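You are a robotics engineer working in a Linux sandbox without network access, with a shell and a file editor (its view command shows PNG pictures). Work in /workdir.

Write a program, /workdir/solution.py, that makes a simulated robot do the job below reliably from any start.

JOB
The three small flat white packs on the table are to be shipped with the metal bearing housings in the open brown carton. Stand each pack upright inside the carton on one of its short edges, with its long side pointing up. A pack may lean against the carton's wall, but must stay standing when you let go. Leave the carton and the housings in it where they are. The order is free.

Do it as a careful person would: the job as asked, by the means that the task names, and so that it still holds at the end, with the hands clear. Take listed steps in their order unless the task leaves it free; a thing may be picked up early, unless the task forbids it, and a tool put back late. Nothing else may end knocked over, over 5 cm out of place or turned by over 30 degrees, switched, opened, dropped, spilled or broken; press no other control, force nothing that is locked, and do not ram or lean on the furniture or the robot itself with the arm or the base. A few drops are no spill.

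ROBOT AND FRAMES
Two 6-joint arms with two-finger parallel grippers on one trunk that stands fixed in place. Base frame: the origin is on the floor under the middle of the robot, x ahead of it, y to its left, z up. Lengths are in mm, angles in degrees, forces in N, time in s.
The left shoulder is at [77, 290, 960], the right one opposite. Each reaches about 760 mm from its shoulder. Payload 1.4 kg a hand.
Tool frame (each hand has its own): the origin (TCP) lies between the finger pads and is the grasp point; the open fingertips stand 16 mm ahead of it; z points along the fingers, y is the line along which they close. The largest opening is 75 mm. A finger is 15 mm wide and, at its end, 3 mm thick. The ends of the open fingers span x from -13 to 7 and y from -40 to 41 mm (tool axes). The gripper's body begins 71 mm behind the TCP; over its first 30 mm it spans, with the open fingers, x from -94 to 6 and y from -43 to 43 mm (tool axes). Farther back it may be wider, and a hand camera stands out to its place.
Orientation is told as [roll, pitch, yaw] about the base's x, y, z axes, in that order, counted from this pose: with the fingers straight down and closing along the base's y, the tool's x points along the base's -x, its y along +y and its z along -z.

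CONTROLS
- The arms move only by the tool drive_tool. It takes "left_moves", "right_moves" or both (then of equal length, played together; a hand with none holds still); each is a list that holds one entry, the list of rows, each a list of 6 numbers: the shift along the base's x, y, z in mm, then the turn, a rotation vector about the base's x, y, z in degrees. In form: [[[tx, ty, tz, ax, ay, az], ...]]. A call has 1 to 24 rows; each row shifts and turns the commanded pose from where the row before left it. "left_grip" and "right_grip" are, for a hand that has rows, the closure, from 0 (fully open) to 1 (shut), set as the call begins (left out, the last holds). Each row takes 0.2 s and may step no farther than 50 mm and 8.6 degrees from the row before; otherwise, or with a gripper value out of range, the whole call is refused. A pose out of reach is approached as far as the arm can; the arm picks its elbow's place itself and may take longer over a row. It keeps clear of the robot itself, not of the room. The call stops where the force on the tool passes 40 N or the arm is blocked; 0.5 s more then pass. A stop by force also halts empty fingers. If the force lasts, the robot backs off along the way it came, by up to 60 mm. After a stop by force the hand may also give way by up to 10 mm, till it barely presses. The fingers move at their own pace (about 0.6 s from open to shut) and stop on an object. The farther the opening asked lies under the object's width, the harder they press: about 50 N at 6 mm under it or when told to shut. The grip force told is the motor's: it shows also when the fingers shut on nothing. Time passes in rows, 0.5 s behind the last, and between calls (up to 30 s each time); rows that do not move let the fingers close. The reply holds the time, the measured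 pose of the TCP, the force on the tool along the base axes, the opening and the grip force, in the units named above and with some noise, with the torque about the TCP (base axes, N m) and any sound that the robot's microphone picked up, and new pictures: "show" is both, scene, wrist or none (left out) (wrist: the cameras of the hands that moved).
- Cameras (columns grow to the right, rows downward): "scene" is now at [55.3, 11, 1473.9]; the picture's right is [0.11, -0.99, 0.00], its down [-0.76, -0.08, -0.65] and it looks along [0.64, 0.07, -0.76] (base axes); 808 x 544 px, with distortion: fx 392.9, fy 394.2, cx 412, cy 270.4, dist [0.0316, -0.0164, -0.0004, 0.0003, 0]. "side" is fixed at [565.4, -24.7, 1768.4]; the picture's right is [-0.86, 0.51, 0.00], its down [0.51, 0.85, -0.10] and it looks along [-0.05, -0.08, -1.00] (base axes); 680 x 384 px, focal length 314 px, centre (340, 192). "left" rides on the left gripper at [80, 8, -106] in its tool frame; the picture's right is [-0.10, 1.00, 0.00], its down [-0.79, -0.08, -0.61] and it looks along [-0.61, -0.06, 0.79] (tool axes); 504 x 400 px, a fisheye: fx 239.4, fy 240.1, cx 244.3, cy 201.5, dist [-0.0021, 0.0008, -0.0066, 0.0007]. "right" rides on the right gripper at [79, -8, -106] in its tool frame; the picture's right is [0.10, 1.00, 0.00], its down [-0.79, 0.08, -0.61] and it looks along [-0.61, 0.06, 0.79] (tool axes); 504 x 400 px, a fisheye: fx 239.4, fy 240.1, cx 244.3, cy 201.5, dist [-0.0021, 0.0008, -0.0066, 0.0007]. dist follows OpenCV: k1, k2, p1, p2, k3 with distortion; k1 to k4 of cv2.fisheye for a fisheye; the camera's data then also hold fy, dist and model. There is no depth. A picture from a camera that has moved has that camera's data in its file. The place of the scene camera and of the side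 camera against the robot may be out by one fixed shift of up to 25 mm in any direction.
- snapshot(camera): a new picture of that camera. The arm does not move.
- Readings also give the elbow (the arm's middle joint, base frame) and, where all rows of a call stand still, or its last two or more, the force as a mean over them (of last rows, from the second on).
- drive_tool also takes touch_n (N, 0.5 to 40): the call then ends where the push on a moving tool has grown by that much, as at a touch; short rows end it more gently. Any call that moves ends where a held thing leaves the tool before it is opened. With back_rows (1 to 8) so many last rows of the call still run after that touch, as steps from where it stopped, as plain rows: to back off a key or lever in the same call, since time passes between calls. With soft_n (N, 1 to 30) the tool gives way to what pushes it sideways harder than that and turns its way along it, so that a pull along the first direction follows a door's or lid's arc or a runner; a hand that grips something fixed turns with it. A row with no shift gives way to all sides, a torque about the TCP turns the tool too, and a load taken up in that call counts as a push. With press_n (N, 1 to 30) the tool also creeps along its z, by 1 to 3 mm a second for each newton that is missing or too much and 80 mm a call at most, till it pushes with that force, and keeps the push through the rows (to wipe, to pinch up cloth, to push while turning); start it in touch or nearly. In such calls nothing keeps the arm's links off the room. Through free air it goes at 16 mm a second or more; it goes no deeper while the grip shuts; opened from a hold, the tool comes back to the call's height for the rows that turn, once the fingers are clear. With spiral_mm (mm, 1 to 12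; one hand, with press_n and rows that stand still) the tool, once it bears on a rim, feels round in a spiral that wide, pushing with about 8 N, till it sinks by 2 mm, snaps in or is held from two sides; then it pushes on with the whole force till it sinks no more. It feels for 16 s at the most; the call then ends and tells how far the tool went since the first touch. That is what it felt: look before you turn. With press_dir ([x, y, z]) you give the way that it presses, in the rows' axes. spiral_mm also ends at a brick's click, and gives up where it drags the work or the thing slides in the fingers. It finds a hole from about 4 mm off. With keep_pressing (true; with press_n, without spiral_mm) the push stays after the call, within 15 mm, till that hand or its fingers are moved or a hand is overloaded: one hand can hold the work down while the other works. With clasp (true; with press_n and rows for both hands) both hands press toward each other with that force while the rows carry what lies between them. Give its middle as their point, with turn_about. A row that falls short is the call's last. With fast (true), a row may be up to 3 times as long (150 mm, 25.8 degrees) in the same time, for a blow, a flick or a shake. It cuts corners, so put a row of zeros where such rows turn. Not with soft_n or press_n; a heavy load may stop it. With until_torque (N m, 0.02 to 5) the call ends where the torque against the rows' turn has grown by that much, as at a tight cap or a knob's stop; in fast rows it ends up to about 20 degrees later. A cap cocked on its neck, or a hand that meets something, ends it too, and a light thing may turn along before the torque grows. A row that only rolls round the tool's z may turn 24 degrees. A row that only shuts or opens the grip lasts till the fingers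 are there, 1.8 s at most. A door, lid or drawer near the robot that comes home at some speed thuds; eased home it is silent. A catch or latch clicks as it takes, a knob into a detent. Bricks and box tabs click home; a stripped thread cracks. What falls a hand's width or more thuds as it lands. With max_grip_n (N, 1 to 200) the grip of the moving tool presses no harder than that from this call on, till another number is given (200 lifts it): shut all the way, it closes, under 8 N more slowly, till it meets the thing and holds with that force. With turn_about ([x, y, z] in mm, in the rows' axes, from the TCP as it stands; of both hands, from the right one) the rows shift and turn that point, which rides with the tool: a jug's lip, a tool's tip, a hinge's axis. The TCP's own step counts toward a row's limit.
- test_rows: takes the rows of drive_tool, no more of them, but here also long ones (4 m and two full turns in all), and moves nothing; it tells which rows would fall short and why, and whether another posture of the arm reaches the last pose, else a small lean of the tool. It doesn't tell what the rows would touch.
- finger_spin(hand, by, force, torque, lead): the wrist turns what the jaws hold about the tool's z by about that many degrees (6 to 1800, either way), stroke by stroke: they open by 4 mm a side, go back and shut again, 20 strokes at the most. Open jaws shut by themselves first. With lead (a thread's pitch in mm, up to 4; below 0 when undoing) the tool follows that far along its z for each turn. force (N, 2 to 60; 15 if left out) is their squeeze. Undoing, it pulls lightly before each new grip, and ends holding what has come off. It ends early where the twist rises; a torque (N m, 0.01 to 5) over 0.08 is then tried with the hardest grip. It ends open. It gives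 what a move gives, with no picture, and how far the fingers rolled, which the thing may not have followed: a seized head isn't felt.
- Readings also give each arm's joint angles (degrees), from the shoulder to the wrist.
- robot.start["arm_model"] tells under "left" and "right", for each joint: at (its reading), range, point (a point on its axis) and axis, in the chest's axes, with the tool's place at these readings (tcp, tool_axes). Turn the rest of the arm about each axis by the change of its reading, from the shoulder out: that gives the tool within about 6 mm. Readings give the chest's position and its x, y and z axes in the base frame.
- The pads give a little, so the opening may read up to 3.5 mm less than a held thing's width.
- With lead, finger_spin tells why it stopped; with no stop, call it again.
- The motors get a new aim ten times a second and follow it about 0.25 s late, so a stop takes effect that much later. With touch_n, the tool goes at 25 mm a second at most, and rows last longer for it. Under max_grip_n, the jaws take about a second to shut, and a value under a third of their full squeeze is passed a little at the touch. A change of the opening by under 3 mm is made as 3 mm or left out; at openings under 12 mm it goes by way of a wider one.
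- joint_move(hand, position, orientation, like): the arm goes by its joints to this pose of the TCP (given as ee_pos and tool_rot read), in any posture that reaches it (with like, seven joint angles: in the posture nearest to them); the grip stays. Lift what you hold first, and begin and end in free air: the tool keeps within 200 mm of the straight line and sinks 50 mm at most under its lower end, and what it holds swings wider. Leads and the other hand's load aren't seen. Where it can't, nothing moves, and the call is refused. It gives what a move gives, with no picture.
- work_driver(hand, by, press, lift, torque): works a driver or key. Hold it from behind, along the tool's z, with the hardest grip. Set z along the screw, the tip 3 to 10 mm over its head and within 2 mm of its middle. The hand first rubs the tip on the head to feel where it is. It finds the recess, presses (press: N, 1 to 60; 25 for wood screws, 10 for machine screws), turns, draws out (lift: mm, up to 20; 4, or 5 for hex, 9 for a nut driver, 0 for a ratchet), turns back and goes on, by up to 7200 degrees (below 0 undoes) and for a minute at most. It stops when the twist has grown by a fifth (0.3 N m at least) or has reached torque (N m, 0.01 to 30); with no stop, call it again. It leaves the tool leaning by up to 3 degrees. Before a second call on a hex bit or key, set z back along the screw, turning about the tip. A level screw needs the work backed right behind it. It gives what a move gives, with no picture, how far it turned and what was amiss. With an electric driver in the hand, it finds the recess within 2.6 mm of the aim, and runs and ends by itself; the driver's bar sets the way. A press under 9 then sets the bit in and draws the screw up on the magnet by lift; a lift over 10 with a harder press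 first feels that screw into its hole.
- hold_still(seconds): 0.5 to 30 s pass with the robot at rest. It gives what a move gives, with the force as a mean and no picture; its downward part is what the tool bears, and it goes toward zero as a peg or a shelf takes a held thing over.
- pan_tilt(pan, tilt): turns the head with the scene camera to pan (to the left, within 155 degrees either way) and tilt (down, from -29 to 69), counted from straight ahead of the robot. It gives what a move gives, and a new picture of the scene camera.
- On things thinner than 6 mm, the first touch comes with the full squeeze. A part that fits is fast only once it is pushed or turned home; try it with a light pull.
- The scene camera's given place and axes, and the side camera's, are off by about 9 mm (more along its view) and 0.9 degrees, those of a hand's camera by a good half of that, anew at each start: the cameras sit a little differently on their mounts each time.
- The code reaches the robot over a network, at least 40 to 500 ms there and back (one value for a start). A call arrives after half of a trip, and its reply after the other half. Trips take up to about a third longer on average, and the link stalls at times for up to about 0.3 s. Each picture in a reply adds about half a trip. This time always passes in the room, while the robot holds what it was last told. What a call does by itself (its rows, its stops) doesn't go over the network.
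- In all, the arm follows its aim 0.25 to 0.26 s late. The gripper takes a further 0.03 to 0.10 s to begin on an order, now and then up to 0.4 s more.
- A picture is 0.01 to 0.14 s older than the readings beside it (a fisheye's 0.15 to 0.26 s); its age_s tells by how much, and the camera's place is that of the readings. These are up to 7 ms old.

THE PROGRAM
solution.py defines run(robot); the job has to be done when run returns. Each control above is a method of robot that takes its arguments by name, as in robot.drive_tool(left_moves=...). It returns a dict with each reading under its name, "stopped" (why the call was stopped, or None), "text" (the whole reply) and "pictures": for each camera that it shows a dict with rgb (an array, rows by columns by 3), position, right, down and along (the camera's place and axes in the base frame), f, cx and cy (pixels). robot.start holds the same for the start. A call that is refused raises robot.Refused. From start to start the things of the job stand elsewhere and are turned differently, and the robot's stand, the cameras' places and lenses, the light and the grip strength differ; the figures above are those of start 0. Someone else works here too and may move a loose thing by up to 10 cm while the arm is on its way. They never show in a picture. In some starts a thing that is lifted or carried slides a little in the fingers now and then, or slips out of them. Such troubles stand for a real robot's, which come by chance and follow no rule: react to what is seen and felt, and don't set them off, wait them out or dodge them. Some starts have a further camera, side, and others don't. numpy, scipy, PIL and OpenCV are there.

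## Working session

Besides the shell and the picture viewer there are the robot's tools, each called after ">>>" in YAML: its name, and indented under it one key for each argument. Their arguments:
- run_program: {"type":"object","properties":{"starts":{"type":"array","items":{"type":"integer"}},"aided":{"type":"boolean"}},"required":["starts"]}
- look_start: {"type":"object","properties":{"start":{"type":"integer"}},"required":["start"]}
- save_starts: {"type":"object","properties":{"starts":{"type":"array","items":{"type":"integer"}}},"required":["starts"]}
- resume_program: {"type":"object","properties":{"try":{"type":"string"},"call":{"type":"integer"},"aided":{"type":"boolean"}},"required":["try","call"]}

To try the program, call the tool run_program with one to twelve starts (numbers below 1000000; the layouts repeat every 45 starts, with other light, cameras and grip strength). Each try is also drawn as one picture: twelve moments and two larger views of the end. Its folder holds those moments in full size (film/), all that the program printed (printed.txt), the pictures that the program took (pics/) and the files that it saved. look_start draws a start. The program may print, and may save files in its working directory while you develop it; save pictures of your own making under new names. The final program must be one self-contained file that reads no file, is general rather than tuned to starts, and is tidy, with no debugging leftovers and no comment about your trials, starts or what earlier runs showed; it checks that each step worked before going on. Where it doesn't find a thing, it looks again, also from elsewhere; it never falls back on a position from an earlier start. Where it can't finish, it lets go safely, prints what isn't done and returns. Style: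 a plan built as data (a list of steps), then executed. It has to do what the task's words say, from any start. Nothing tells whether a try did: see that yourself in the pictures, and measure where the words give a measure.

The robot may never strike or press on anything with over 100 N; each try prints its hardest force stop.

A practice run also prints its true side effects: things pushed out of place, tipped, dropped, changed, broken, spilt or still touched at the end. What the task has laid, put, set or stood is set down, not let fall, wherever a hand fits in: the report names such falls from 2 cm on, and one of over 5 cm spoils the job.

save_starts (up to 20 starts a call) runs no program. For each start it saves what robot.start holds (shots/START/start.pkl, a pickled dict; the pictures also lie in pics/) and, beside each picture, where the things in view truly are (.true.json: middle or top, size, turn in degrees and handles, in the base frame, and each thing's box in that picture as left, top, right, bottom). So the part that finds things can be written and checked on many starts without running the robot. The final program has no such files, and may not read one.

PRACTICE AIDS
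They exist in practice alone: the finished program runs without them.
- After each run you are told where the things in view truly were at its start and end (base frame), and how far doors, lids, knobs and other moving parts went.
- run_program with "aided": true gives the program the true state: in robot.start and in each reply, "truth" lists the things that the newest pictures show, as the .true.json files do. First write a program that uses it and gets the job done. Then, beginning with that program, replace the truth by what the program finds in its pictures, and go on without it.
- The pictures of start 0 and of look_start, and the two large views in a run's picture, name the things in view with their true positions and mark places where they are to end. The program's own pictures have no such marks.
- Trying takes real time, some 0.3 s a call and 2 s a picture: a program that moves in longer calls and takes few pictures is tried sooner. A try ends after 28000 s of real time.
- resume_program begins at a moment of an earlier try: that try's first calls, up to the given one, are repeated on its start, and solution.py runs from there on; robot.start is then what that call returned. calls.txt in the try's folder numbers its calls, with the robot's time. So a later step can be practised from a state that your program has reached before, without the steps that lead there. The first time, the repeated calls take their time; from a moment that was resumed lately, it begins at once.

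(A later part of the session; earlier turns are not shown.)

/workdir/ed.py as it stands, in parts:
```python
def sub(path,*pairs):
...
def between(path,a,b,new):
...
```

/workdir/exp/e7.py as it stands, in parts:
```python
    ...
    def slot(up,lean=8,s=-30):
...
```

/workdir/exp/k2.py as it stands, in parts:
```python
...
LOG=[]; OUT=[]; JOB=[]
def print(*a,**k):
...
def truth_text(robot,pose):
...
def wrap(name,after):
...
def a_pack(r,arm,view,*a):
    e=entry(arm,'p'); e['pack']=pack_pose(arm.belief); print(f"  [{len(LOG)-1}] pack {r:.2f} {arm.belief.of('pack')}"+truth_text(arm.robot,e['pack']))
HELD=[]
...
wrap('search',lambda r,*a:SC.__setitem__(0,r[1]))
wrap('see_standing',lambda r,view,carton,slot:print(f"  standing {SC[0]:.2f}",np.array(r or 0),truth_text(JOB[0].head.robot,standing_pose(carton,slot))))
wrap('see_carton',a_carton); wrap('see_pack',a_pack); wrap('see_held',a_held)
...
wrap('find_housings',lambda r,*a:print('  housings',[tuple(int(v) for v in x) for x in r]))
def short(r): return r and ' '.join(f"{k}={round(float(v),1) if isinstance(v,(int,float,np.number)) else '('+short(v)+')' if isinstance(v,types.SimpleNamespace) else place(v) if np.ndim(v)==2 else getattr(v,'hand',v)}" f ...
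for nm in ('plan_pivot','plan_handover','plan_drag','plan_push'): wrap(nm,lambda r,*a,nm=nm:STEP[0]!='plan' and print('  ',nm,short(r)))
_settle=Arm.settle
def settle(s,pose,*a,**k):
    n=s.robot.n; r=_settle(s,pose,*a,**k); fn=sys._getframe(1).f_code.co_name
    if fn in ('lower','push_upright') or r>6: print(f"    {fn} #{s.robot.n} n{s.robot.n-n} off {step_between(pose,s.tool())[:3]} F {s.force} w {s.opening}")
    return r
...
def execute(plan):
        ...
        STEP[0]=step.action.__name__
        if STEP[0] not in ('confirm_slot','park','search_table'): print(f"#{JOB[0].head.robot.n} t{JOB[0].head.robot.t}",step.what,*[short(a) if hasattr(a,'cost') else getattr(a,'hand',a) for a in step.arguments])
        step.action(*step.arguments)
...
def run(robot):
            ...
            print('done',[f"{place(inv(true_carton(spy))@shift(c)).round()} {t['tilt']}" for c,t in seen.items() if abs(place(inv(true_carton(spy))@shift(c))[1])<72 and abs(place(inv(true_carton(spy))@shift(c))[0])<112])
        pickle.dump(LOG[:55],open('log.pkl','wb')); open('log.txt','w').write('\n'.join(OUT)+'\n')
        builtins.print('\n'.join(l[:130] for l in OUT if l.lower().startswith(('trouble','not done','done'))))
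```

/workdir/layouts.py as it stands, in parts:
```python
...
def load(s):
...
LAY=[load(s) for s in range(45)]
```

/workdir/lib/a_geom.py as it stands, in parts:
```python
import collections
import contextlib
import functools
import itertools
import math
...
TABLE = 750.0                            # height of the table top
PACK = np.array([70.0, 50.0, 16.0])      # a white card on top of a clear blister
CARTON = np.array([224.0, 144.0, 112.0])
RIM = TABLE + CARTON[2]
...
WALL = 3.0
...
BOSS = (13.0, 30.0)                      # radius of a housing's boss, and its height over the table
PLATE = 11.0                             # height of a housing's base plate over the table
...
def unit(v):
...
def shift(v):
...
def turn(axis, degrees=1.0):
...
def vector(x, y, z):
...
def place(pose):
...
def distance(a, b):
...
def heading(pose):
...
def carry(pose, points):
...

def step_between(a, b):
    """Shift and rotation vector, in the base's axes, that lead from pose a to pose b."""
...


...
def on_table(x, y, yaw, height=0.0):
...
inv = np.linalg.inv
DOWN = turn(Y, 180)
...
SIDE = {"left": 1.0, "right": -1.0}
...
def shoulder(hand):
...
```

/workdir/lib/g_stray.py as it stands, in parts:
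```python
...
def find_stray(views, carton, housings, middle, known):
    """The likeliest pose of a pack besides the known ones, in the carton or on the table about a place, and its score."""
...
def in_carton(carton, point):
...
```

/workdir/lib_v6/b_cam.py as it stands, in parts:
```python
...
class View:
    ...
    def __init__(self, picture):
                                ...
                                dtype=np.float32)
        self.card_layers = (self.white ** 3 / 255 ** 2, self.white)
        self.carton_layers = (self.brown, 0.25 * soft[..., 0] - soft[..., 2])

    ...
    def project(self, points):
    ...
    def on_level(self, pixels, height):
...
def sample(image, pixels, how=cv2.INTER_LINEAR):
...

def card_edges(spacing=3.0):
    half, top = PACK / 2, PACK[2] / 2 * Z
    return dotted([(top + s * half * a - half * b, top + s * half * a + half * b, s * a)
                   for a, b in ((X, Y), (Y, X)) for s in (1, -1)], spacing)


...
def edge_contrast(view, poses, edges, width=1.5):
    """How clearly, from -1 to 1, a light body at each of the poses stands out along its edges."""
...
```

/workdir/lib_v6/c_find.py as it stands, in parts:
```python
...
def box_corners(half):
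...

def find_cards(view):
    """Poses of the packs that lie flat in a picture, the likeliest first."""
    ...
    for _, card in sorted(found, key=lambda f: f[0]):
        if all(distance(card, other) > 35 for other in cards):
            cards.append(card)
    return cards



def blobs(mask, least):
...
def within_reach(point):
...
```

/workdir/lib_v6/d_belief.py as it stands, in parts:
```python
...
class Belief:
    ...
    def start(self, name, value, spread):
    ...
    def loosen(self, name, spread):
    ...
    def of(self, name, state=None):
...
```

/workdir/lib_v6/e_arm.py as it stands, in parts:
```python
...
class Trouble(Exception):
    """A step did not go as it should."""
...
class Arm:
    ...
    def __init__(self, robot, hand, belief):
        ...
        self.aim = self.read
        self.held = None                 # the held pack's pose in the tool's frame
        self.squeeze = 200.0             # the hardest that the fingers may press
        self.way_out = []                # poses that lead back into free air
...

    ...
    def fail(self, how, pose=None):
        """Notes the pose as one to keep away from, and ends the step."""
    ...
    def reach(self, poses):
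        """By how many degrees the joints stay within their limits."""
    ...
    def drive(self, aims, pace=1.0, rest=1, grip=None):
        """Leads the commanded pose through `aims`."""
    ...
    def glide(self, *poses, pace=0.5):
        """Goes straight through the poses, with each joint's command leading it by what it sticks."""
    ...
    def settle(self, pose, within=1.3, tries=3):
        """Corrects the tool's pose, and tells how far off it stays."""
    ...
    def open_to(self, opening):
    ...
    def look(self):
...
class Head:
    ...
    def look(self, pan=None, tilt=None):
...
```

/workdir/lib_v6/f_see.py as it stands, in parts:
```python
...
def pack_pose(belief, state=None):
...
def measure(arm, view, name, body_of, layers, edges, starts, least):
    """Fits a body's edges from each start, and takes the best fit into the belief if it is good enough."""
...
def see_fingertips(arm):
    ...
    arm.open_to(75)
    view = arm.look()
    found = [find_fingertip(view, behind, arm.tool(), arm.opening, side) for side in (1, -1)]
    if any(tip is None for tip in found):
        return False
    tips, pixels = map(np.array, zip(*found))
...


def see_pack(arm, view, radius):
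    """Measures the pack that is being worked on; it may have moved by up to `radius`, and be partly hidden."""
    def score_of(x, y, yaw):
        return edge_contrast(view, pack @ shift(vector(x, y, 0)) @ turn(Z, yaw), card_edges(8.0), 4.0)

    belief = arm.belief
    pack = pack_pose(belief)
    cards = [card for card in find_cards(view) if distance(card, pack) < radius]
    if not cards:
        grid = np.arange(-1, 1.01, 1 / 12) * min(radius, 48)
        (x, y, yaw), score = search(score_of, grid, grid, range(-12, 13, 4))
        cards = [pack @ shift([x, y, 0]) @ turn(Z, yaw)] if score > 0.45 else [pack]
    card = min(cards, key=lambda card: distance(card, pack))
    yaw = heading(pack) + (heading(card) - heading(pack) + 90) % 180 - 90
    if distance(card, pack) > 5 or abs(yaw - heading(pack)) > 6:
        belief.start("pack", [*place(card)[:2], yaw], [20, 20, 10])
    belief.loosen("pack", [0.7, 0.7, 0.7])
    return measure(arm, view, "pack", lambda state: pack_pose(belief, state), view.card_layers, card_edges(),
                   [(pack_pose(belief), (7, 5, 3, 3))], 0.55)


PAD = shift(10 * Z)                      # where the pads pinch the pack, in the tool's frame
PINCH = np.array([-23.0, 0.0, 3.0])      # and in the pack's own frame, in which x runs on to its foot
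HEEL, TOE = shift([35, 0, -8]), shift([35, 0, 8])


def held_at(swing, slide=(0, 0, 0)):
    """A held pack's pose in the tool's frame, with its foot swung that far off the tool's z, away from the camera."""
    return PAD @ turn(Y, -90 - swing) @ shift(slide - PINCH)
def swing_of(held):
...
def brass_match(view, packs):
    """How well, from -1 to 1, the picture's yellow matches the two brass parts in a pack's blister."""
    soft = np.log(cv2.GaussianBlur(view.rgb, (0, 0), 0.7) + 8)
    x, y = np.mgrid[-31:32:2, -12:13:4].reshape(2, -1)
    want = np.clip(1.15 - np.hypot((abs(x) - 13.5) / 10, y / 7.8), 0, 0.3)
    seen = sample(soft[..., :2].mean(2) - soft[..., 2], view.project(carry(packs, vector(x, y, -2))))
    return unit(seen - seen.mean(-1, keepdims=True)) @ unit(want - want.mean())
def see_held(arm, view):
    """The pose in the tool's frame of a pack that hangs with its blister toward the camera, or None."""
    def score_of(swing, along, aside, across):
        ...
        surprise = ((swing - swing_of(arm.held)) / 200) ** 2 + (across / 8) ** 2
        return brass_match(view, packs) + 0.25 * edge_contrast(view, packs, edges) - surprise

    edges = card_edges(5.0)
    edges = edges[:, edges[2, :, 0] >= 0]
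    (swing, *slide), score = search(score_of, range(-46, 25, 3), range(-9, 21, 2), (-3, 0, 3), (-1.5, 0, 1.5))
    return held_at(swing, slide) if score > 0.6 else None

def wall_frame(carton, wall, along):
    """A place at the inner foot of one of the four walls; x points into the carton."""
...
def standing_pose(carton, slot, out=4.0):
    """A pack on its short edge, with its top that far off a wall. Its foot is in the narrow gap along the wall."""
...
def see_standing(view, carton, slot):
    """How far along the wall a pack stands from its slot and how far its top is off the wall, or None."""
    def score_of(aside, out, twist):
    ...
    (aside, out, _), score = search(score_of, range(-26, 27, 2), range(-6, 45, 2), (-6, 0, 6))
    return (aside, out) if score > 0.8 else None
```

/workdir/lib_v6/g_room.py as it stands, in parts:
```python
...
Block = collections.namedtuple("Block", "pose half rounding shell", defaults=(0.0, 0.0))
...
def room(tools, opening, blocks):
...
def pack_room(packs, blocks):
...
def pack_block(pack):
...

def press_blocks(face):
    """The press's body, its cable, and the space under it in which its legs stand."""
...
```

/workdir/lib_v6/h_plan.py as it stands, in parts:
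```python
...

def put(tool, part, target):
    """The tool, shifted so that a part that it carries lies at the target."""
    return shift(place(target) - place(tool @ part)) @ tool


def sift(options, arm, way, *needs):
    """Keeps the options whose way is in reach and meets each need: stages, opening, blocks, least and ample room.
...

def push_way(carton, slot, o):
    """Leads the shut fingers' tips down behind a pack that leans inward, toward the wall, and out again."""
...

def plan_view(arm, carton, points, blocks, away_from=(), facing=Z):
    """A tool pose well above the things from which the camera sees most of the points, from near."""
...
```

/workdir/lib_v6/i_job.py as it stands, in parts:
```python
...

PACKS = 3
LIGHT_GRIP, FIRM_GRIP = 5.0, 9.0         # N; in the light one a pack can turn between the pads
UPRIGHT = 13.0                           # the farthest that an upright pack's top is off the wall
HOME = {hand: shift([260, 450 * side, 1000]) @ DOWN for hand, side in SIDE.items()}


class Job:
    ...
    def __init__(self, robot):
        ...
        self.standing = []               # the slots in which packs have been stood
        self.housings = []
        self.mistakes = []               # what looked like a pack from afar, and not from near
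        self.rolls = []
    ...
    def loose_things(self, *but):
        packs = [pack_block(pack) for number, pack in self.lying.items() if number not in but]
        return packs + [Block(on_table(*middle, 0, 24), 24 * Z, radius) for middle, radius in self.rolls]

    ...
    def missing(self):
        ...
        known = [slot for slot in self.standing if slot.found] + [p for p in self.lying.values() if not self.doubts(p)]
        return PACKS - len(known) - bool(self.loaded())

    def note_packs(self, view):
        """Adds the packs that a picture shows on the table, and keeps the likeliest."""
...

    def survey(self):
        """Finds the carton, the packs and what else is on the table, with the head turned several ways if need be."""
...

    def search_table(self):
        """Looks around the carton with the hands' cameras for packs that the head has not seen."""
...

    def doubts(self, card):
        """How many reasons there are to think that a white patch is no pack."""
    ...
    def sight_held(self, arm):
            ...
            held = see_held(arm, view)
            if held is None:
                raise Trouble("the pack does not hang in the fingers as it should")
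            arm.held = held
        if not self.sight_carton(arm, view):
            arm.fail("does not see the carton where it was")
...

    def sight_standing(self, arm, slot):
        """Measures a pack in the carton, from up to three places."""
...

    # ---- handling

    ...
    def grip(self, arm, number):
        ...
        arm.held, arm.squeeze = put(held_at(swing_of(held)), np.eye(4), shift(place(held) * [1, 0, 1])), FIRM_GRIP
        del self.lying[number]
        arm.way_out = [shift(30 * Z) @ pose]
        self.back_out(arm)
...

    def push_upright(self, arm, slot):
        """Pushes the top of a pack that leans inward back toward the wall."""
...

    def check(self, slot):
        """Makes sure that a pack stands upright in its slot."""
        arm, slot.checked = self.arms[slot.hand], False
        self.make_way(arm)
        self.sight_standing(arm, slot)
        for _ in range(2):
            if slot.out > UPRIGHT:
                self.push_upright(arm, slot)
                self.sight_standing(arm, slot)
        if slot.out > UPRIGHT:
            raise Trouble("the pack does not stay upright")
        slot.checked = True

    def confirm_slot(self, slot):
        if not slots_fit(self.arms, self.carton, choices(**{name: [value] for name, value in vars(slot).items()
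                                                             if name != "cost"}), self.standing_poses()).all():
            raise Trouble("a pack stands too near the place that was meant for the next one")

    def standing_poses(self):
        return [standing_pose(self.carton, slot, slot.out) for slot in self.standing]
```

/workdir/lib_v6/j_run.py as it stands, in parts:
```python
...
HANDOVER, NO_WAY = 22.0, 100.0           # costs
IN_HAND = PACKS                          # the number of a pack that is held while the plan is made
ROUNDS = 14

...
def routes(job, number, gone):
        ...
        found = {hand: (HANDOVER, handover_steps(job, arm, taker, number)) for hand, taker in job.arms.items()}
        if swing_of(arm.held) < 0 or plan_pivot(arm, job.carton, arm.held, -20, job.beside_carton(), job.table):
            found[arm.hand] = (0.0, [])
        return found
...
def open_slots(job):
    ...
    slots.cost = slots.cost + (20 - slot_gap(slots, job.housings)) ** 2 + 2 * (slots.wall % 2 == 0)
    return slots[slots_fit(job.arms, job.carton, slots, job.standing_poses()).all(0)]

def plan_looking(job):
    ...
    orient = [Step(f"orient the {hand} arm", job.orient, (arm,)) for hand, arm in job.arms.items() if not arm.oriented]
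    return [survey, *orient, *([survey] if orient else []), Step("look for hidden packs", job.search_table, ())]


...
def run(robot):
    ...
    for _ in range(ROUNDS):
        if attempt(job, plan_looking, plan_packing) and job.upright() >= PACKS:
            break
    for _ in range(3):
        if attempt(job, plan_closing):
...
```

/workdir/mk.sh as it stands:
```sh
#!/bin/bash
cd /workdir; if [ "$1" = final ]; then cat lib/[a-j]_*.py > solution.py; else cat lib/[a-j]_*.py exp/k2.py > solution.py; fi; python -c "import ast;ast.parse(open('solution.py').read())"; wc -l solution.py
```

View /workdir/v/a.png

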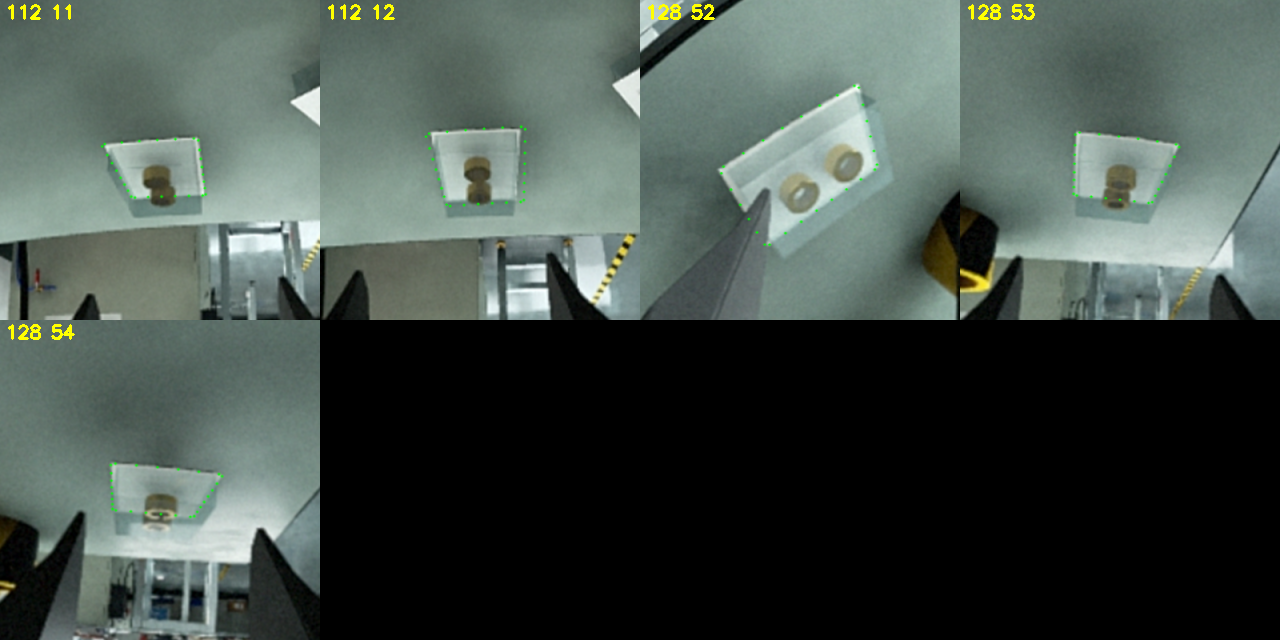

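```bash
cd /workdir && grep -h housings runs/031_*/log.txt | head -4; python - <<'E'
from ed import *
# ---- cards: either side up
sub('lib/b_cam.py',("""def card_edges(spacing=3.0):
    half, top = PACK / 2, PACK[2] / 2 * Z
""","""def card_edges(spacing, flipped):
    half, top = PACK / 2, PACK[2] / 2 * (-Z if flipped else Z)
"""),
("""        self.card_layers =""","""        self.yellow = np.log(soft[..., :2] + 8).mean(2) - np.log(soft[..., 2] + 8)
        self.card_layers ="""))
sub('lib/c_find.py',("""def find_cards(view):""",'''def is_flipped(view, pack):
    """Whether a pack lies on its card, with the brass parts in its blister showing."""
    pixels = view.project(carry(pack, vector(*np.mgrid[-28:29:2, -16:17:2].reshape(2, -1), 0)))
    yellow = sample(view.yellow, pixels)
    return np.mean((yellow > np.percentile(yellow, 30) + 0.2) * sample(view.clear, pixels, cv2.INTER_NEAREST)) > 0.06


def find_cards(view):'''),
("""        if all(distance(card, other) > 35 for other in cards):
            cards.append(card)
    return cards


""","""        beneath = put(card, np.eye(4), shift(view.on_level(view.project(place(card) + PACK / 2 * Z), TABLE) + PACK / 2 * Z))
        card = beneath if is_flipped(view, beneath) else card
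        if all(distance(card, other) > 35 for other in cards):
            cards.append(card)
    return cards

"""))
PUT='''def put(tool, part, target):
    """The tool, shifted so that a part that it carries lies at the target."""
    return shift(place(target) - place(tool @ part)) @ tool


'''
sub('lib/h_plan.py',(PUT,''))
sub('lib/a_geom.py',("def step_between(",PUT+"def step_between("))
between('lib/f_see.py','def see_pack(','PAD = shift','''def see_pack(arm, view, radius):
    """Measures the pack that is being worked on; it may have moved by up to `radius`, and be partly hidden."""
    def score_of(x, y, yaw):
        return edge_contrast(view, pack @ shift(vector(x, y, 0)) @ turn(Z, yaw), card_edges(8.0, arm.flipped), 4.0)

    def fit(least):
        return measure(arm, view, "pack", lambda state: pack_pose(belief, state), view.card_layers,
                       card_edges(3.0, arm.flipped), [(pack_pose(belief), (7, 5, 3, 3))], least)

    belief = arm.belief
    pack = pack_pose(belief)
    belief.loosen("pack", [0.7, 0.7, 0.7])
    if radius < PACK[1] / 2 and fit(0.8):
        return True
    cards = [card for card in find_cards(view) if distance(card, pack) < radius]
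    card = min(cards, key=lambda card: distance(card, pack), default=pack)
    arm.flipped = is_flipped(view, card)
    if not cards:
        grid = np.arange(-1, 1.01, 1 / 12) * min(radius, 48)
        (x, y, yaw), score = search(score_of, grid, grid, range(-12, 13, 4))
        card = pack @ shift([x, y, 0]) @ turn(Z, yaw) if score > 0.45 else pack
    yaw = heading(pack) + (heading(card) - heading(pack) + 90) % 180 - 90
    if distance(card, pack) > 5 or abs(yaw - heading(pack)) > 6:
        belief.start("pack", [*place(card)[:2], yaw], [20, 20, 10])
    return fit(0.55) > 0


''')
sub('lib/f_see.py',("""    soft = np.log(cv2.GaussianBlur(view.rgb, (0, 0), 0.7) + 8)
    x, y = np.mgrid[-31""","    x, y = np.mgrid[-31"),("sample(soft[..., :2].mean(2) - soft[..., 2], view","sample(view.yellow, view"),
("a pack that hangs with its blister toward the camera, or None.","a pack that hangs in the camera's sight, or None."),
("""        return brass_match(view, packs) + 0.25""","""        if arm.flipped:
            return 0.2 + edge_contrast(view, packs, edges) - surprise
        return brass_match(view, packs) + 0.25"""),
("""    edges = card_edges(5.0)
    edges = edges[:, edges[2, :, 0] >= 0]
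""","""    edges = card_edges(5.0, arm.flipped)
    edges = edges[:, (edges[2, :, 0] >= 0) | arm.flipped]
"""))
s=open('lib/f_see.py').read().rstrip('\n')+'''


def as_standing(carton, pack):
    """If a pack stands along a wall, upright or leaning on it: that wall, how far along it and its top how far off."""
    poses = inv(wall_frame(carton, np.arange(4), 0)) @ pack
    wall = (poses[:, 0, 3] - 30 * abs(poses[:, 0, 2])).argmin()
    middle, up = place(poses[wall]), poses[wall, :3, 0] * np.sign(poses[wall, 2, 0])
    if -0.34 < up[0] < 0.2 and abs(up[1]) < 0.2 and middle[0] < 32 and middle[2] < PACK[0] / 2 + PLATE + 4:
        return wall, middle[1], middle[0] + up[0] * PACK[0] / 2 - PACK[2] / 2
    return None
'''
open('lib/f_see.py','w').write(s)
# ---- arm
sub('lib/e_arm.py',("""        self.squeeze = 200.0             #""","""        self.flipped = False             # whether the pack in work lay card down
        self.loose = False               # whether the held pack has to be laid down and gripped anew
        self.lost = None                 # where a pack was last known to be, if it is unclear how it lies
        self.squeeze = 200.0             #"""),
("""                self.held = None
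                raise""","""                self.held, self.lost = None, place(self.tool() @ self.held)
                raise"""))
sub('lib/g_room.py',("def press_blocks(",'''def housing_blocks(carton, housings):
    bosses = [Block(carton @ shift([x, y, 0]), BOSS[1] * Z, BOSS[0]) for x, y in housings]
    return bosses + [Block(carton, CARTON / 2 * (X + Y) + PLATE * Z)]


def press_blocks('''))
between('lib/h_plan.py','def push_way(','def plan_view(','''def fishing_frame(pack, o):
    """The pack's frame, turned so that the fingers close along its y, and shifted so that its foot is where a foot is."""
    return pack @ turn(X, o.face) @ turn(Z, o.end) @ shift(vector((o.end % 180 > 0) * (PACK[1] - PACK[0]) / 2, 0, 0))


def fishing_way(arm, pack, top, o):
    """From a height down to a grip across the width or the length of a pack that lies anyhow.

    The length barely fits between the fingers, so one of them goes down first and nudges the pack against itself."""
    grip = fishing_frame(pack, o) @ shift(vector(PACK[0] / 2 - o.overhang, o.aside, 2)) @ turn(X, o.lean)
    grip = grip @ turn(Y, -o.tilt) @ DOWN @ inv(PAD)
    up = unit(Z - grip[..., 2:3, 1] * grip[..., :3, 1])
    outward = np.cross(unit(place(pack) - shoulder(arm.hand)), Z)
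    height, tip = top - pack[2, 3], shift(vector(0, 37.5 * o.first, 16))
    way = []
    for rise, share, roll, out in ((height, 1, 0, 0), (0.7 * height, 0.4, 0, 0), (32, 0, 16, 5), (4, 0, 16, 5),
                                   (4, 0, 16, -5), (0, 0, 0, -5)):
        tool = grip @ shift(vector(0, out * o.first, 0)) @ tip @ turn(X, roll * o.first) @ inv(tip)
        way.append(put(turn(outward, share * o.arch) @ tool, PAD, shift(rise * up) @ tool @ PAD))
    return way


def plan_fishing(arm, pack, top, blocks, walls):
    o = choices(face=(0, 180), end=(0, 90, 180, 270), first=(-1, 0, 1), tilt=np.arange(-16, 113, 8), lean=(-12, 0, 12),
                overhang=(25, 38, 48, 58), aside=(-4, 0, 4), arch=(0,))
    o = o[np.where(o.end % 180, (o.first != 0) & (o.overhang < 40) & (o.aside == 0), o.first == 0)]
    steep = -fishing_way(arm, pack, top, o)[-1][:, 2, 2]
    o.cost = 8 * (1 - steep) + 5 * abs(o.first) + abs(o.lean) / 6 + abs(o.aside) / 2 + abs(o.tilt - 30) / 60
    o.opening = np.where(o.first, 75, TAKE)
    o = o[steep > 0.55].times(arch=(0, 20, 40))
    o.cost = o.cost + o.arch / 30
    found = []
    for opening in (TAKE, 75):
        some = o[o.opening == opening]
        some = sift(some, arm, fishing_way(arm, pack, top, some), (np.s_[-1:], opening, blocks, 0, 5),
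                    (np.s_[:-1], opening, blocks, 0, 5))
        way = np.array(fishing_way(arm, pack, top, some))
        found += some[pack_room(way[:2] @ inv(way[-1]) @ pack, walls).min(0) > -2].in_order()[:1]
    return min(found, key=lambda plan: plan.cost, default=None)


def nudge_way(carton, pack, top, o):
    """Sets the shut fingers' tips on a pack and draws it toward open space, where it comes to lie flat."""
    crown = place(pack) + Z * np.min(PACK / 2 / (abs(pack[2, :3]) + 1e-6))
    away = place(pack) - place(carton)
    away = unit((X + Y) * (-away if in_carton(carton, place(pack)) else pack[:3, 2] * (away @ pack[:3, 2])))
    tool = turn(Z, o.yaw) @ turn(Y, -o.tilt) @ turn(X, o.lean) @ DOWN
    return [put(tool, FINGERTIP, shift(crown + along * away + up * Z))
            for along, up in ((15, top - crown[2] - 30), (0, 12), (0, -12), (32, -14), (32, 30))]


def plan_nudge(arm, carton, pack, top, blocks):
    o = choices(yaw=np.arange(0, 360, 15), tilt=np.arange(-8, 45, 4), lean=np.arange(-30, 31, 10))
    o.cost = (o.tilt / 20) ** 2 + (o.lean / 20) ** 2
    return sift(o, arm, nudge_way(carton, pack, top, o), (ALL, 0, blocks, 1, 8)).cheapest()


''')
# ---- job
sub('lib/i_job.py',
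("""        self.housings = []
""","""        self.stray = None                # the pose of a pack that neither lies flat on the table nor stands
        self.sightings = []              # views of the place that is being searched, each with the carton's pose
        self.tries_left = collections.Counter(searching=3, fishing=8)
        self.housings = []
"""),
("""        return packs + [Block(on""","""        packs += [] if self.stray is None or STRAY in but else [pack_block(self.stray)]
        return packs + [Block(on"""),
("HOME = {","""HOME = {"""),
("PACKS = 3\n","PACKS = 3\nIN_HAND, STRAY = PACKS, PACKS + 1        # the numbers of a pack that is held, and of one that has fallen badly\n"),
("        return PACKS - len(known) - bool(self.loaded())","        return PACKS - len(known) - bool(self.loaded()) - (self.stray is not None)"),
("""            if held is None:
                raise Trouble("the pack does not hang in the fingers as it should")
            arm.held = held
""","""            arm.held = arm.held if held is None else held
            arm.loose = held is None or place(inv(held) @ PAD)[0] < 3.5 - PACK[0] / 2
            if arm.loose:
                raise Trouble("the pack does not hang in the fingers as it should")
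"""),
("""        del self.lying[number]
""","""        arm.loose = False
        del self.lying[number]
"""))
between('lib/i_job.py','    def search_table(','    def doubts(','''    def search_lost(self):
        """Looks into the carton if a pack was lost over it."""
        self.stray = None
        for arm in self.arms.values():
            self.back_out(arm)
            if arm.lost is not None and in_carton(self.carton, arm.lost) and not self.loaded():
                arm.lost = None
                self.search_at(arm, place(self.carton))

    def search(self):
        """Looks with the hands' cameras for the packs that the head has not seen, first where one was lost."""
        places = [(arm, arm.lost) for arm in self.arms.values() if arm.lost is not None]
        for arm in sorted(self.arms.values(), key=lambda arm: -SIDE[arm.hand] * self.carton[1, 3]):
            arm.lost = None
            places += [(arm, place(self.carton) + [x, y * SIDE[arm.hand], 0]) for x, y in ((0, 0), (150, 90), (-40, 220))]
        for arm, middle in places:
            if self.missing() > 0 and not self.loaded() and self.stray is None:
                self.search_at(arm, middle)
        self.tries_left["searching"] -= self.missing() > 0 and not self.loaded() and self.stray is None

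    def search_at(self, arm, middle):
        """Looks for one more pack, however it lies, in the carton or about a place on the table."""
        self.make_way(arm)
        arm.open_to(75)
        self.sightings, tried = [], []
        if in_carton(self.carton, middle):
            areas = [(carry(wall_frame(self.carton, wall, 0), vector(*np.mgrid[8:50:20, -1:1.1:0.25].reshape(2, -1), 40)
                            * [1, 90 if wall % 2 else 55, 1]), wall_frame(self.carton, wall, 0)[:3, 0]) for wall in range(4)]
        else:
            areas = [(vector(*np.mgrid[-90:91:30, -90:91:30].reshape(2, -1), TABLE + 20) + middle * (X + Y), Z)] * 2
        for points, facing in areas:
            view = self.look_into_carton(arm, points, tried, facing)
            tried.append(arm.tool())
        pack, score = self.best_stray(middle)
        if score < 2.5:
            return
        self.sightings, tried = self.sightings[-1:], []
        for _ in range(3):
            self.look_into_carton(arm, carry(pack, box_corners(PACK / 2)), tried)
            tried.append(arm.tool())
        pack, score = self.best_stray(place(pack))
        if score > 3.3:
            self.note_stray(arm, pack)

    def best_stray(self, middle, but=None):
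        """The likeliest pose for a further pack in the views taken, and its score."""
        views = [copy.copy(view) for view, _ in self.sightings]
        for view, (_, carton) in zip(views, self.sightings):
            view.pose = self.carton @ inv(carton) @ view.pose
        known = [standing_pose(self.carton, slot, slot.out) for slot in self.standing if slot.found]
        known += [pack for pack in self.lying.values() if not self.doubts(pack)]
        return find_stray(views, self.carton, self.housing_places(), middle, known)

    def housing_places(self):
        return self.housings if len(self.housings) else [(x, y) for x in (-62, 0, 62) for y in (-28, 28)]

    def note_stray(self, arm, pack):
        inside = in_carton(self.carton, place(pack))
        stands = inside and as_standing(self.carton, pack)
        if inside:
            self.standing = [slot for slot in self.standing if slot.found]
        if stands:
            wall, along, out = stands
            self.standing.append(types.SimpleNamespace(hand=arm.hand, wall=wall, along=along, out=out, found=True,
                                                       checked=False))
        elif not inside and abs(pack[2, 2]) > 0.96:
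            self.lying[max(self.lying, default=-1) + 1] = on_table(*place(pack)[:2], heading(pack), PACK[2] / 2)
        else:
            self.stray, arm.lost = pack, place(pack)
        self.keep_likeliest(list(self.lying.values()))

''')
between('lib/i_job.py','    def note_packs(','    def survey(','''    def keep_likeliest(self, cards):
        self.lying = {}
        self.lying = dict(enumerate(sorted(cards, key=self.doubts)[:max(self.missing(), 0)]))

    def note_packs(self, view):
        """Adds the packs that a picture shows on the table."""
        self.hide_carton(view)
        cards = list(self.lying.values())
        for card in find_cards(view):
            if within_reach(place(card)) and all(distance(card, other) > 45 for other in cards):
                cards.append(card)
        self.keep_likeliest(cards)

''')
sub('lib/i_job.py',("""        view = arm.look()
        self.sight_carton(arm, view)
        return view
""","""        return self.add_sighting(arm)

    def add_sighting(self, arm):
        view = arm.look()
        self.sight_carton(arm, view)
        self.sightings.append((view, self.carton))
        return view
"""),("            view = self.look_into_carton(arm, points, tried, facing)\n","            self.look_into_carton(arm, points, tried, facing)\n"),
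("def best_stray(self, middle, but=None)","def best_stray(self, middle)"))
between('lib/i_job.py','    def sight_standing(','    # ---- handling','''    def check(self, slot):
        """Makes sure that a pack stands upright in its slot, from up to three places."""
        arm, slot.found, slot.checked = self.arms[slot.hand], False, False
        arm.lost, self.sightings, tried = place(self.carton), [], []
        self.make_way(arm)
        arm.open_to(75)
        arm.look()
        for _ in range(3):
            pack = standing_pose(self.carton, slot)
            view = self.look_into_carton(arm, carry(pack, box_corners([15, 30, 8]) + [-20, 0, 0]), tried, pack[:3, 2])
            tried.append(arm.tool())
            seen = see_standing(view, self.carton, slot)
            if seen:
                break
        else:
            pack, score = self.best_stray(place(self.carton))
            seen = score > 2.5 and distance(pack, standing_pose(self.carton, slot)) < 30 and as_standing(self.carton, pack)
        if not seen:
            raise Trouble("no pack is seen standing where it was put")
        slot.wall, slot.along, slot.out = seen
        slot.found, slot.checked, arm.lost = True, True, None

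''')
between('lib/i_job.py','    def push_upright(','    def confirm_slot(','''    def around_stray(self):
        """The height at which a stray pack is in free air, and what a hand has to keep off below that."""
        blocks = self.beside_carton(STRAY) + [TABLE_BLOCK]
        if not in_carton(self.carton, place(self.stray)):
            return self.stray[2, 3] + 75, blocks + [carton_block(self.carton)]
        standing = [pack_block(pack) for pack in self.standing_poses()]
        return RIM + 50, blocks + standing + walls_of(self.carton) + housing_blocks(self.carton, self.housing_places())

    def fishing_plan(self, arm):
        top, blocks = self.around_stray()
        plan = plan_fishing(arm, self.stray, top, blocks, [carton_block(self.carton, WALL)])
        if plan:
            plan.way = fishing_way(arm, self.stray, top, plan)
        return plan

    def fish(self, arm):
        """Grips a stray pack and lifts it clear."""
        self.make_way(arm)
        arm.open_to(75)
        self.travel(arm, self.fishing_plan(arm).way[0])
        self.add_sighting(arm)
        self.stray = self.best_stray(place(self.stray))[0]
        plan = self.fishing_plan(arm)
        if not plan:
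            arm.fail("has no way to grip the fallen pack")
        self.travel(arm, plan.way[0])
        arm.open_to(plan.opening)
        arm.way_out = plan.way[:1]
        for pose in plan.way[1:]:
            arm.glide(pose, pace=0.25)
            arm.way_out = plan.way[2::-1] if pose is not plan.way[1] else plan.way[:1]
            if arm.settle(pose, 1.5) > 6:
                arm.fail("does not get down to the fallen pack", pose)
        arm.squeeze = FIRM_GRIP
        arm.drive([], rest=8, grip=1)
        if not -4 < arm.opening - (PACK[0] if plan.first else PACK[1]) < 3:
            arm.open_to(plan.opening)
            arm.fail("missed the fallen pack")
        arm.held = held_at(90 - plan.tilt, vector(plan.overhang - PACK[0] / 2 + PINCH[0], 0, 0))
        self.stray, arm.lost, arm.loose = None, None, True
        arm.way_out = [shift(30 * Z) @ plan.way[-1], *plan.way[1::-1]]
        self.back_out(arm)

    def nudge(self, arm, way):
        """Draws a stray pack that cannot be gripped into the open."""
        self.make_way(arm)
        self.travel(arm, way[0])
        arm.open_to(0)
        arm.way_out = [way[4], way[0]]
        arm.glide(way[1], pace=0.3)
        arm.settle(way[1], 2)
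        arm.glide(*way[2:4], pace=0.1)
        self.back_out(arm)
        middle, self.stray = place(self.stray), None
        self.search_at(arm, middle)

''')
sub('lib/f_see.py',("How far along the wall a pack stands from its slot and how far its top is off the wall, or None.","If a pack stands upright at a slot: the wall, how far along it and its top how far off it."),
("return (aside, out) if score > 0.8 else None","return (slot.wall, slot.along + aside, out) if score > 0.8 and out <= UPRIGHT else None"),
("def wall_frame(","UPRIGHT = 13.0                           # the farthest that an upright pack's top is off the wall\n\n\ndef wall_frame("))
sub('lib/i_job.py',("UPRIGHT = 13.0                           # the farthest that an upright pack's top is off the wall\n",""))
sub('lib/a_geom.py',("import contextlib\n","import contextlib\nimport copy\n"))
sub('lib/j_run.py',("IN_HAND = PACKS                          # the number of a pack that is held while the plan is made\nROUNDS = 14","ROUNDS = 20"),
("""        if swing_of(arm.held) < 0 or plan_pivot(arm, job.carton, arm.held, -20, job.beside_carton(), job.table):
""","""        if not arm.loose and (swing_of(arm.held) < 0
                              or plan_pivot(arm, job.carton, arm.held, -20, job.beside_carton(), job.table)):
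"""),
("""    return [survey, *orient, *([survey] if orient else []), Step("look for hidden packs", job.search_table, ())]
""",'''    return [Step("look for a pack that was lost over the carton", job.search_lost, ()), survey, *orient,
            *([survey] if orient else []), Step("look for hidden packs", job.search, ())]


def plan_recovery(job):
    """The step that picks up a pack which has fallen badly, or that draws it to where it can be picked up."""
    if job.stray is None or job.loaded() or job.tries_left["fishing"] <= 0:
        return []
    job.tries_left["fishing"] -= 1
    top, blocks = job.around_stray()
    options = []
    for arm in job.arms.values():
        grip, nudge = job.fishing_plan(arm), plan_nudge(arm, job.carton, job.stray, top, blocks)
        if grip:
            options.append((grip.cost, Step("pick up the fallen pack", job.fish, (arm,))))
        if nudge:
            options.append((nudge.cost + HANDOVER, Step("draw the fallen pack into the open", job.nudge,
                                                        (arm, nudge_way(job.carton, job.stray, top, nudge)))))
    return [min(options, key=lambda option: option[0])[1]] if options else []
'''),
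("""        if attempt(job, plan_looking, plan_packing) and job.upright() >= PACKS:
            break
""","""        worked = attempt(job, plan_looking, *[plan_recovery] * 3, plan_packing)
        if worked and (job.upright() >= PACKS or min(job.tries_left.values()) <= 0):
            break
"""),
("    return slots[slots_fit(job.arms, job.carton, slots, job.standing_poses()).all(0)]","    packs = job.standing_poses() + ([] if job.stray is None else [job.stray])\n    return slots[slots_fit(job.arms, job.carton, slots, packs).all(0)]"))
sub('exp/k2.py',("'plan_drag','plan_push')","'plan_drag')"),("('lower','push_upright')","('lower','fish','nudge')"),("'search_table')","'search_lost','search')"),
("def short(r)","""def a_stray(r,views,*a):
    print(f"  stray {r[1]:.1f} n{len(views)} tilt {np.degrees(np.arccos(abs(r[0][2,2]))):.0f} up {np.degrees(np.arccos(abs(r[0][2,0]))):.0f}",truth_text(JOB[0].head.robot,r[0])); LOG[-1]['stray']=r[0]
wrap('find_stray',a_stray)
_fp=Job.fishing_plan
def fishing_plan(s,arm):
    r=_fp(s,arm); print('   fishing',arm.hand,r and short(types.SimpleNamespace(**{k:v for k,v in vars(r).items() if k!='way'}))); return r
Job.fishing_plan=fishing_plan
def short(r)"""),("pack {r:.2f} {arm","pack {r:.0f} {'F'*bool(arm.flipped)} {arm"),
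("else getattr(a,'hand',a) for a in step.arguments]","else getattr(a,'hand',a) for a in step.arguments if not isinstance(a,list)]"),
("np.array(r or 0)","np.array(r or 0,float)"))
E
./mk.sh; cat > t63.py <<'E'
from t57 import *
import time
from layouts import LAY
st=pickle.load(open('shots/1/start.pkl','rb'))
for name,V in dataset():
    views=views_of(V); C=V[-1]['carton']; H=V[0].get('housings',[])
    mid=place(V[0]['drop']) if 'drop' in V[0] and not in_carton(C,place(V[0]['drop'])) else place(C)
    j=Job(types.SimpleNamespace(start=st)); j.belief.start('carton',[*place(C)[:2],heading(C)],[1,1,1]); j.housings=H
    p,s=find_stray(views,C,j.housing_places(),mid,[])
    if s<3.2 or (not in_carton(C,mid) and abs(p[2,2])>.96): continue
    if in_carton(C,mid) and as_standing(C,p): print(name,'stands',np.round(as_standing(C,p))); continue
    j.stray=p; t=time.time(); out=f"{name} {place(inv(C)@p).round()} tilt {np.degrees(np.arccos(abs(p[2,2]))):.0f} up {np.degrees(np.arccos(abs(p[2,0]))):.0f}"
    top,blocks=j.around_stray()
    for h,a in j.arms.items():
        g=j.fishing_plan(a); n=plan_nudge(a,C,p,top,blocks)
        out+=f" | {h[0]} "+(f"c{g.cost:.0f} e{g.end} f{g.first} t{g.tilt} l{g.lean} o{g.overhang} a{g.aside} r{g.arch}" if g else '-')+(f" N{n.cost:.0f}" if n else '')
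    print(out,f'{time.time()-t:.1f}s')
E
OMP_NUM_THREADS=1 python t63.py
```

```text
  housings [(-68, -26), (-65, 26), (-2, 27), (4, -28), (66, -29), (66, 31)]
  housings [(-69, -25), (-64, 26), (-2, 26), (4, -28), (65, -29), (65, 29)]
  housings [(-66, -31), (-66, 29), (-4, 29), (3, -27), (64, -28), (70, 28)]
  housings [(-71, -26), (-64, 26), (-2, 26), (5, -28), (66, -29), (66, 30)]
2222 solution.py
24.2 [ 3. -8. 37.] tilt 7 up 83 | l - | r c4 e0 f0 t8 l0 o48 a0 r20 N5 0.9s
34.0 [ 10. -59.  29.] tilt 88 up 89 | l - N5 | r c10 e90 f1 t88 l0 o38 a0 r20 N5 0.9s
34.1 [  9. -59.  29.] tilt 89 up 88 | l - N5 | r c7 e90 f1 t88 l0 o38 a0 r20 N6 1.0s
37.1 [68. 52. 37.] tilt 83 up 87 | l - N4 | r - N9 0.3s
37.2 [ 36. -27.  38.] tilt 3 up 89 | l c10 e180 f0 t32 l12 o58 a-4 r20 | r - N4 0.4s
42.0 stands [  1. -51.   3.]
9.0 [  9. -30.  61.] tilt 58 up 74 | l - N0 | r c6 e270 f1 t72 l0 o38 a0 r0 N0 0.7s
137.1 [-59. -23.  54.] tilt 90 up 89 | l - N1 | r - N0 0.8s
137.2 [-190.  174.   34.] tilt 89 up 1 | l c1 e0 f0 t80 l0 o38 a0 r0 N0 | r c2 e0 f0 t112 l0 o25 a0 r0 N1 1.6s
138.1 [-15.  10.  37.] tilt 3 up 89 | l c2 e0 f0 t24 l0 o58 a0 r0 N5 | r c3 e0 f0 t24 l0 o58 a0 r20 N4 0.7s
138.2 [-14.   8.  37.] tilt 4 up 87 | l c1 e0 f0 t24 l0 o58 a0 r0 N4 | r c1 e0 f0 t24 l0 o58 a0 r20 N4 0.6s
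142.0 [-97.  28.  48.] tilt 77 up 82 | l - | r - 0.3s
144.0 [-18. -39.  48.] tilt 74 up 73 | l - N0 | r - N1 0.6s
144.1 [-45. -15.  45.] tilt 25 up 67 | l c4 e0 f0 t40 l12 o48 a0 r20 N0 | r c4 e0 f0 t56 l12 o25 a0 r0 N1 0.9s
144.2 [-237.   64.   28.] tilt 87 up 83 | l c6 e90 f1 t80 l0 o25 a0 r0 N0 | r - 0.3s
101 [-36. -53.  31.] tilt 89 up 87 | l - N7 | r - N5 0.4s
96 [56. 44. 34.] tilt 25 up 78 | l - | r - 0.1s
103 [-46. -58.  32.] tilt 87 up 84 | l - | r - 0.3s
```

```bash
cd /workdir && sed -i 's/tilt=np.arange(-16, 113, 8), lean=(-12, 0, 12)/tilt=np.arange(-16, 129, 8), lean=(-12, 0, 12)/' lib/h_plan.py && cat > t64.py <<'E'
from t57 import *
st=pickle.load(open('shots/1/start.pkl','rb'))
for name,V in dataset():
    if name not in ('137.1','142.0','144.0','101','96'): continue
    views=views_of(V); C=V[-1]['carton']; H=V[0].get('housings',[])
    j=Job(types.SimpleNamespace(start=st)); j.belief.start('carton',[*place(C)[:2],heading(C)],[1,1,1]); j.housings=H
    p,s=find_stray(views,C,j.housing_places(),place(C),[]); j.stray=p; top,blocks=j.around_stray(); print(name,j.belief.of('carton'),(inv(C)@p)[:3].T.round(2).tolist())
    for h,a in j.arms.items():
        o = choices(face=(0, 180), end=(0, 90, 180, 270), first=(-1, 0, 1), tilt=np.arange(-16, 129, 8), lean=(-12, 0, 12), overhang=(25, 38, 48, 58), aside=(-4, 0, 4), arch=(0,20,40))
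        o = o[np.where(o.end % 180, (o.first != 0) & (o.overhang < 40) & (o.aside == 0), o.first == 0)]
        w=np.array(fishing_way(a,p,top,o)); k=-w[-1][:,2,2]>.55; w=w[:,k]; r=a.reach(w); 
        k1=r[2:].min(0)>3.5; k2=r.min(0)>3.5; out=f'  {h} n{k.sum()} low-reach {k1.sum()} all-reach {k2.sum()}'
        if k2.any():
            w=w[:,k2]; rm=room(w,66,blocks); pr=pack_room(w[:2]@inv(w[-1])@p,[carton_block(C,WALL)]).min(0); i=rm.min(0).argmax(); out+=f' room {rm[:,i]} ok {(rm.min(0)>0).sum()} pack {(pr[rm.min(0)>0]>-2).sum()}'
        o = choices(yaw=np.arange(0, 360, 15), tilt=np.arange(-8, 45, 4), lean=np.arange(-30, 31, 10)); w=np.array(nudge_way(C,p,top,o)); k=a.reach(w).min(0)>3.5
        if k.any(): rm=room(w[:,k],0,blocks); out+=f' | nudge {k.sum()} {rm[:,rm.min(0).argmax()]}'
        print(out)
E
OMP_NUM_THREADS=1 python t64.py
```

```text
137.1 [487.2 -71.9 -18.1] [[-1.0, -0.09, -0.03], [-0.02, -0.01, 1.0], [-0.09, 1.0, 0.01], [-59.37, -22.64, 54.19]]
  left n864 low-reach 144 all-reach 120 room [ 41.9  15.3  10.8   2.8  -4.3 -10.4] ok 0 pack 0 | nudge 578 [52.9 38.4 29.5 33.4 53.4]
  right n864 low-reach 252 all-reach 241 room [54.5 24.7 16.4  1.1 -1.9 -6.2] ok 0 pack 0 | nudge 1004 [52.9 39.4 35.3 39.2 53.6]
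142.0 [627.3  24.7 -23. ] [[0.0, 0.99, -0.13], [-0.22, 0.13, 0.97], [0.97, 0.03, 0.22], [-96.59, 27.9, 48.4]]
  left n900 low-reach 174 all-reach 164 room [ 48.2  14.4  -9.6 -10.4 -10.4 -10.8] ok 0 pack 0 | nudge 495 [33.2  0.8 -7.4 15.8 35.1]
  right n900 low-reach 0 all-reach 0 | nudge 142 [32.   0.8 -5.1  1.8 24.9]
144.0 [498.6  14.5 -79.7] [[-0.79, 0.54, -0.28], [-0.38, -0.08, 0.92], [0.47, 0.84, 0.27], [-18.24, -39.27, 47.73]]
  left n876 low-reach 243 all-reach 228 room [42.1 26.5  9.9  0.1  2.4  1.3] ok 3 pack 3 | nudge 768 [45.9 22.1 17.5 19.7 49.2]
  right n876 low-reach 30 all-reach 18 room [ 35.4  18.4  -8.3 -10.4 -10.7 -10.9] ok 0 pack 0 | nudge 668 [47.6 21.1 14.2 18.  47. ]
101 [567.4 -21.6  19.7] [[1.0, 0.02, -0.05], [0.05, -0.01, 1.0], [0.02, -1.0, -0.01], [-35.78, -53.2, 31.27]]
  left n864 low-reach 6 all-reach 4 room [ 49.5  16.5 -10.  -22.6 -24.2 -24.6] ok 0 pack 0 | nudge 186 [33.4 13.2 11.6  3.8 35.1]
  right n864 low-reach 0 all-reach 0 | nudge 538 [33.   6.9  4.1  4.5 35.8]
96 [649.4   1.9 -90.1] [[0.98, -0.01, 0.2], [0.08, 0.93, -0.37], [-0.18, 0.38, 0.91], [55.8, 43.63, 33.97]]
  left n3012 low-reach 0 all-reach 0
  right n3012 low-reach 3 all-reach 2 room [ 18.2  13.5 -10.2 -10.6 -11.2 -17.9] ok 0 pack 0 | nudge 8 [ 35.6 -17.5 -18.6 -19.6   6.2]
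```

```bash
cd /workdir && python - <<'E'
from ed import *
between('lib/h_plan.py','def nudge_way(','def plan_view(','''def nudge_way(carton, pack, top, o):
    """Sets the shut fingers' tips on a pack and draws it toward open space, where it comes to lie flat."""
    away = place(pack) - place(carton)
    away = unit((X + Y) * (-away if in_carton(carton, place(pack)) else pack[:3, 2] * (away @ pack[:3, 2])))
    spot, upward = np.multiply.outer(o.spot, away), pack[2, :3] + 1e-6
    crown = place(pack) + spot + Z * ((np.sign(upward) * PACK / 2 - spot @ pack[:3, :3]) / upward).min(-1, keepdims=True)
    tool = turn(Z, o.yaw) @ turn(Y, -o.tilt) @ turn(X, o.lean) @ DOWN
    return [put(tool, FINGERTIP, shift(crown + along * away + up * Z))
            for along, up in ((15, top - pack[2, 3] - 35), (0, 10), (0, 0), (32, 0), (32, 30))]


def plan_nudge(arm, carton, pack, top, blocks):
    o = choices(yaw=np.arange(0, 360, 15), tilt=np.arange(-8, 45, 4), lean=np.arange(-30, 31, 10), spot=(0, 5, 16))
    o.cost = (o.tilt / 20) ** 2 + (o.lean / 20) ** 2 + o.spot / 4
    o = o[place(nudge_way(carton, pack, top, o)[2] @ FINGERTIP)[:, 2] > pack[2, 3] - 5]
    return sift(o, arm, nudge_way(carton, pack, top, o), (ALL, 0, blocks, 0, 8)).cheapest()


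''')
sub('lib/i_job.py',("arm.glide(*way[2:4], pace=0.1)","arm.glide(*shift(-14 * Z) @ way[2:4], pace=0.1)"))
E
cat > exp/drop3.py <<'E'

def misplace(job,arm,slot,mode,rng):
    """practice only: lets a pack go where it should not be"""
    if mode in ('edge','stand','flip'):
        o=choices(x=np.arange(300,650,30),y=np.arange(-500,501,30),yaw=np.arange(0,360,20))
        tip=52 if mode=='edge' else 0; lean=25 if mode=='flip' else 0
        def packs(o): return on_table(o.x,o.y,o.yaw,3+(25*np.sin(np.radians(tip))+35*np.cos(np.radians(tip))))@turn(X,tip)@turn(Y,90+lean)
        o=o[job.table.margin(packs(o))>90]; o=o[pack_room(packs(o),job.blocks())>60]; o.cost=o.cost+3*rng.random(len(o))
        T=packs(o)@inv(arm.held); o=sift(o,arm,[shift(40*Z)@T,T],(ALL,62,job.blocks()+[TABLE_BLOCK],8,12)).cheapest()
        T=packs(o)@inv(arm.held); job.travel(arm,shift(40*Z)@T); arm.glide(T,pace=0.3); arm.settle(T); arm.way_out=[shift(20*Z)@T@shift(-50*Z)]
    else:
        job.line_up(arm,lambda:slot_way(arm,job.carton,slot,arm.held)[0]); way=slot_way(arm,job.carton,slot,arm.held)
        if mode=='over':
            T=shift(rng.uniform(0.3,0.8)*(place(job.carton)-place(way[0]))*[1,1,0]+[0,0,rng.uniform(0,15)])@way[0]
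            T=stepped(T,np.r_[0,0,0,rng.normal(0,10,3)]); arm.glide(T if arm.reach(T)>2 else way[0])
        else:
            k=int(rng.integers(0,3)); arm.glide(*way[:k+1],pace=0.4); arm.way_out=way[k::-1]
    P=arm.tool()@arm.held; print('trouble: Q drop',mode,place(inv(job.carton)@P)); arm.open_to(60); arm.lost=place(P)
_lower=Job.lower; TODO=[]
def lower(s,arm,slot):
    mode=TODO.pop(0) if TODO else None
    if mode is None: return _lower(s,arm,slot)
    if mode=='loose': arm.loose=True
    else: misplace(s,arm,slot,mode,np.random.default_rng(int(abs(arm.robot.start['left_ee_pos'][0]*10))+len(TODO)))
    raise Trouble('Q '+mode)
lower.__name__='lower'; Job.lower=lower
_run0=_run
def _run(robot):
    k=int(abs(robot.start['left_ee_pos'][0]*10+robot.start['left_ee_pos'][1]*10))
    TODO.extend(MODES[k%len(MODES)]); _run0(robot)
E
./mk.sh; cat exp/drop3.py >> solution.py; echo "MODES=[['flip','loose',None,'over'],['over',None,'stand'],['slot',None,'flip'],['edge',None,'slot']]" >> solution.py; OMP_NUM_THREADS=1 python t63.py | grep -E '^(137.1|142|144.0|101|96)'; sed -i 's/LOG\[:55\]/LOG[:70]/' exp/k2.py
```

```text
2224 solution.py
137.1 [-59. -23.  54.] tilt 90 up 89 | l - N0 | r - N0 2.7s
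142.0 [-97.  28.  48.] tilt 77 up 82 | l - | r - 0.7s
144.0 [-18. -39.  48.] tilt 74 up 73 | l - N0 | r - N1 1.4s
101 [-36. -53.  31.] tilt 89 up 87 | l - N3 | r - N1 0.8s
96 [56. 44. 34.] tilt 25 up 78 | l - | r - 0.2s
```

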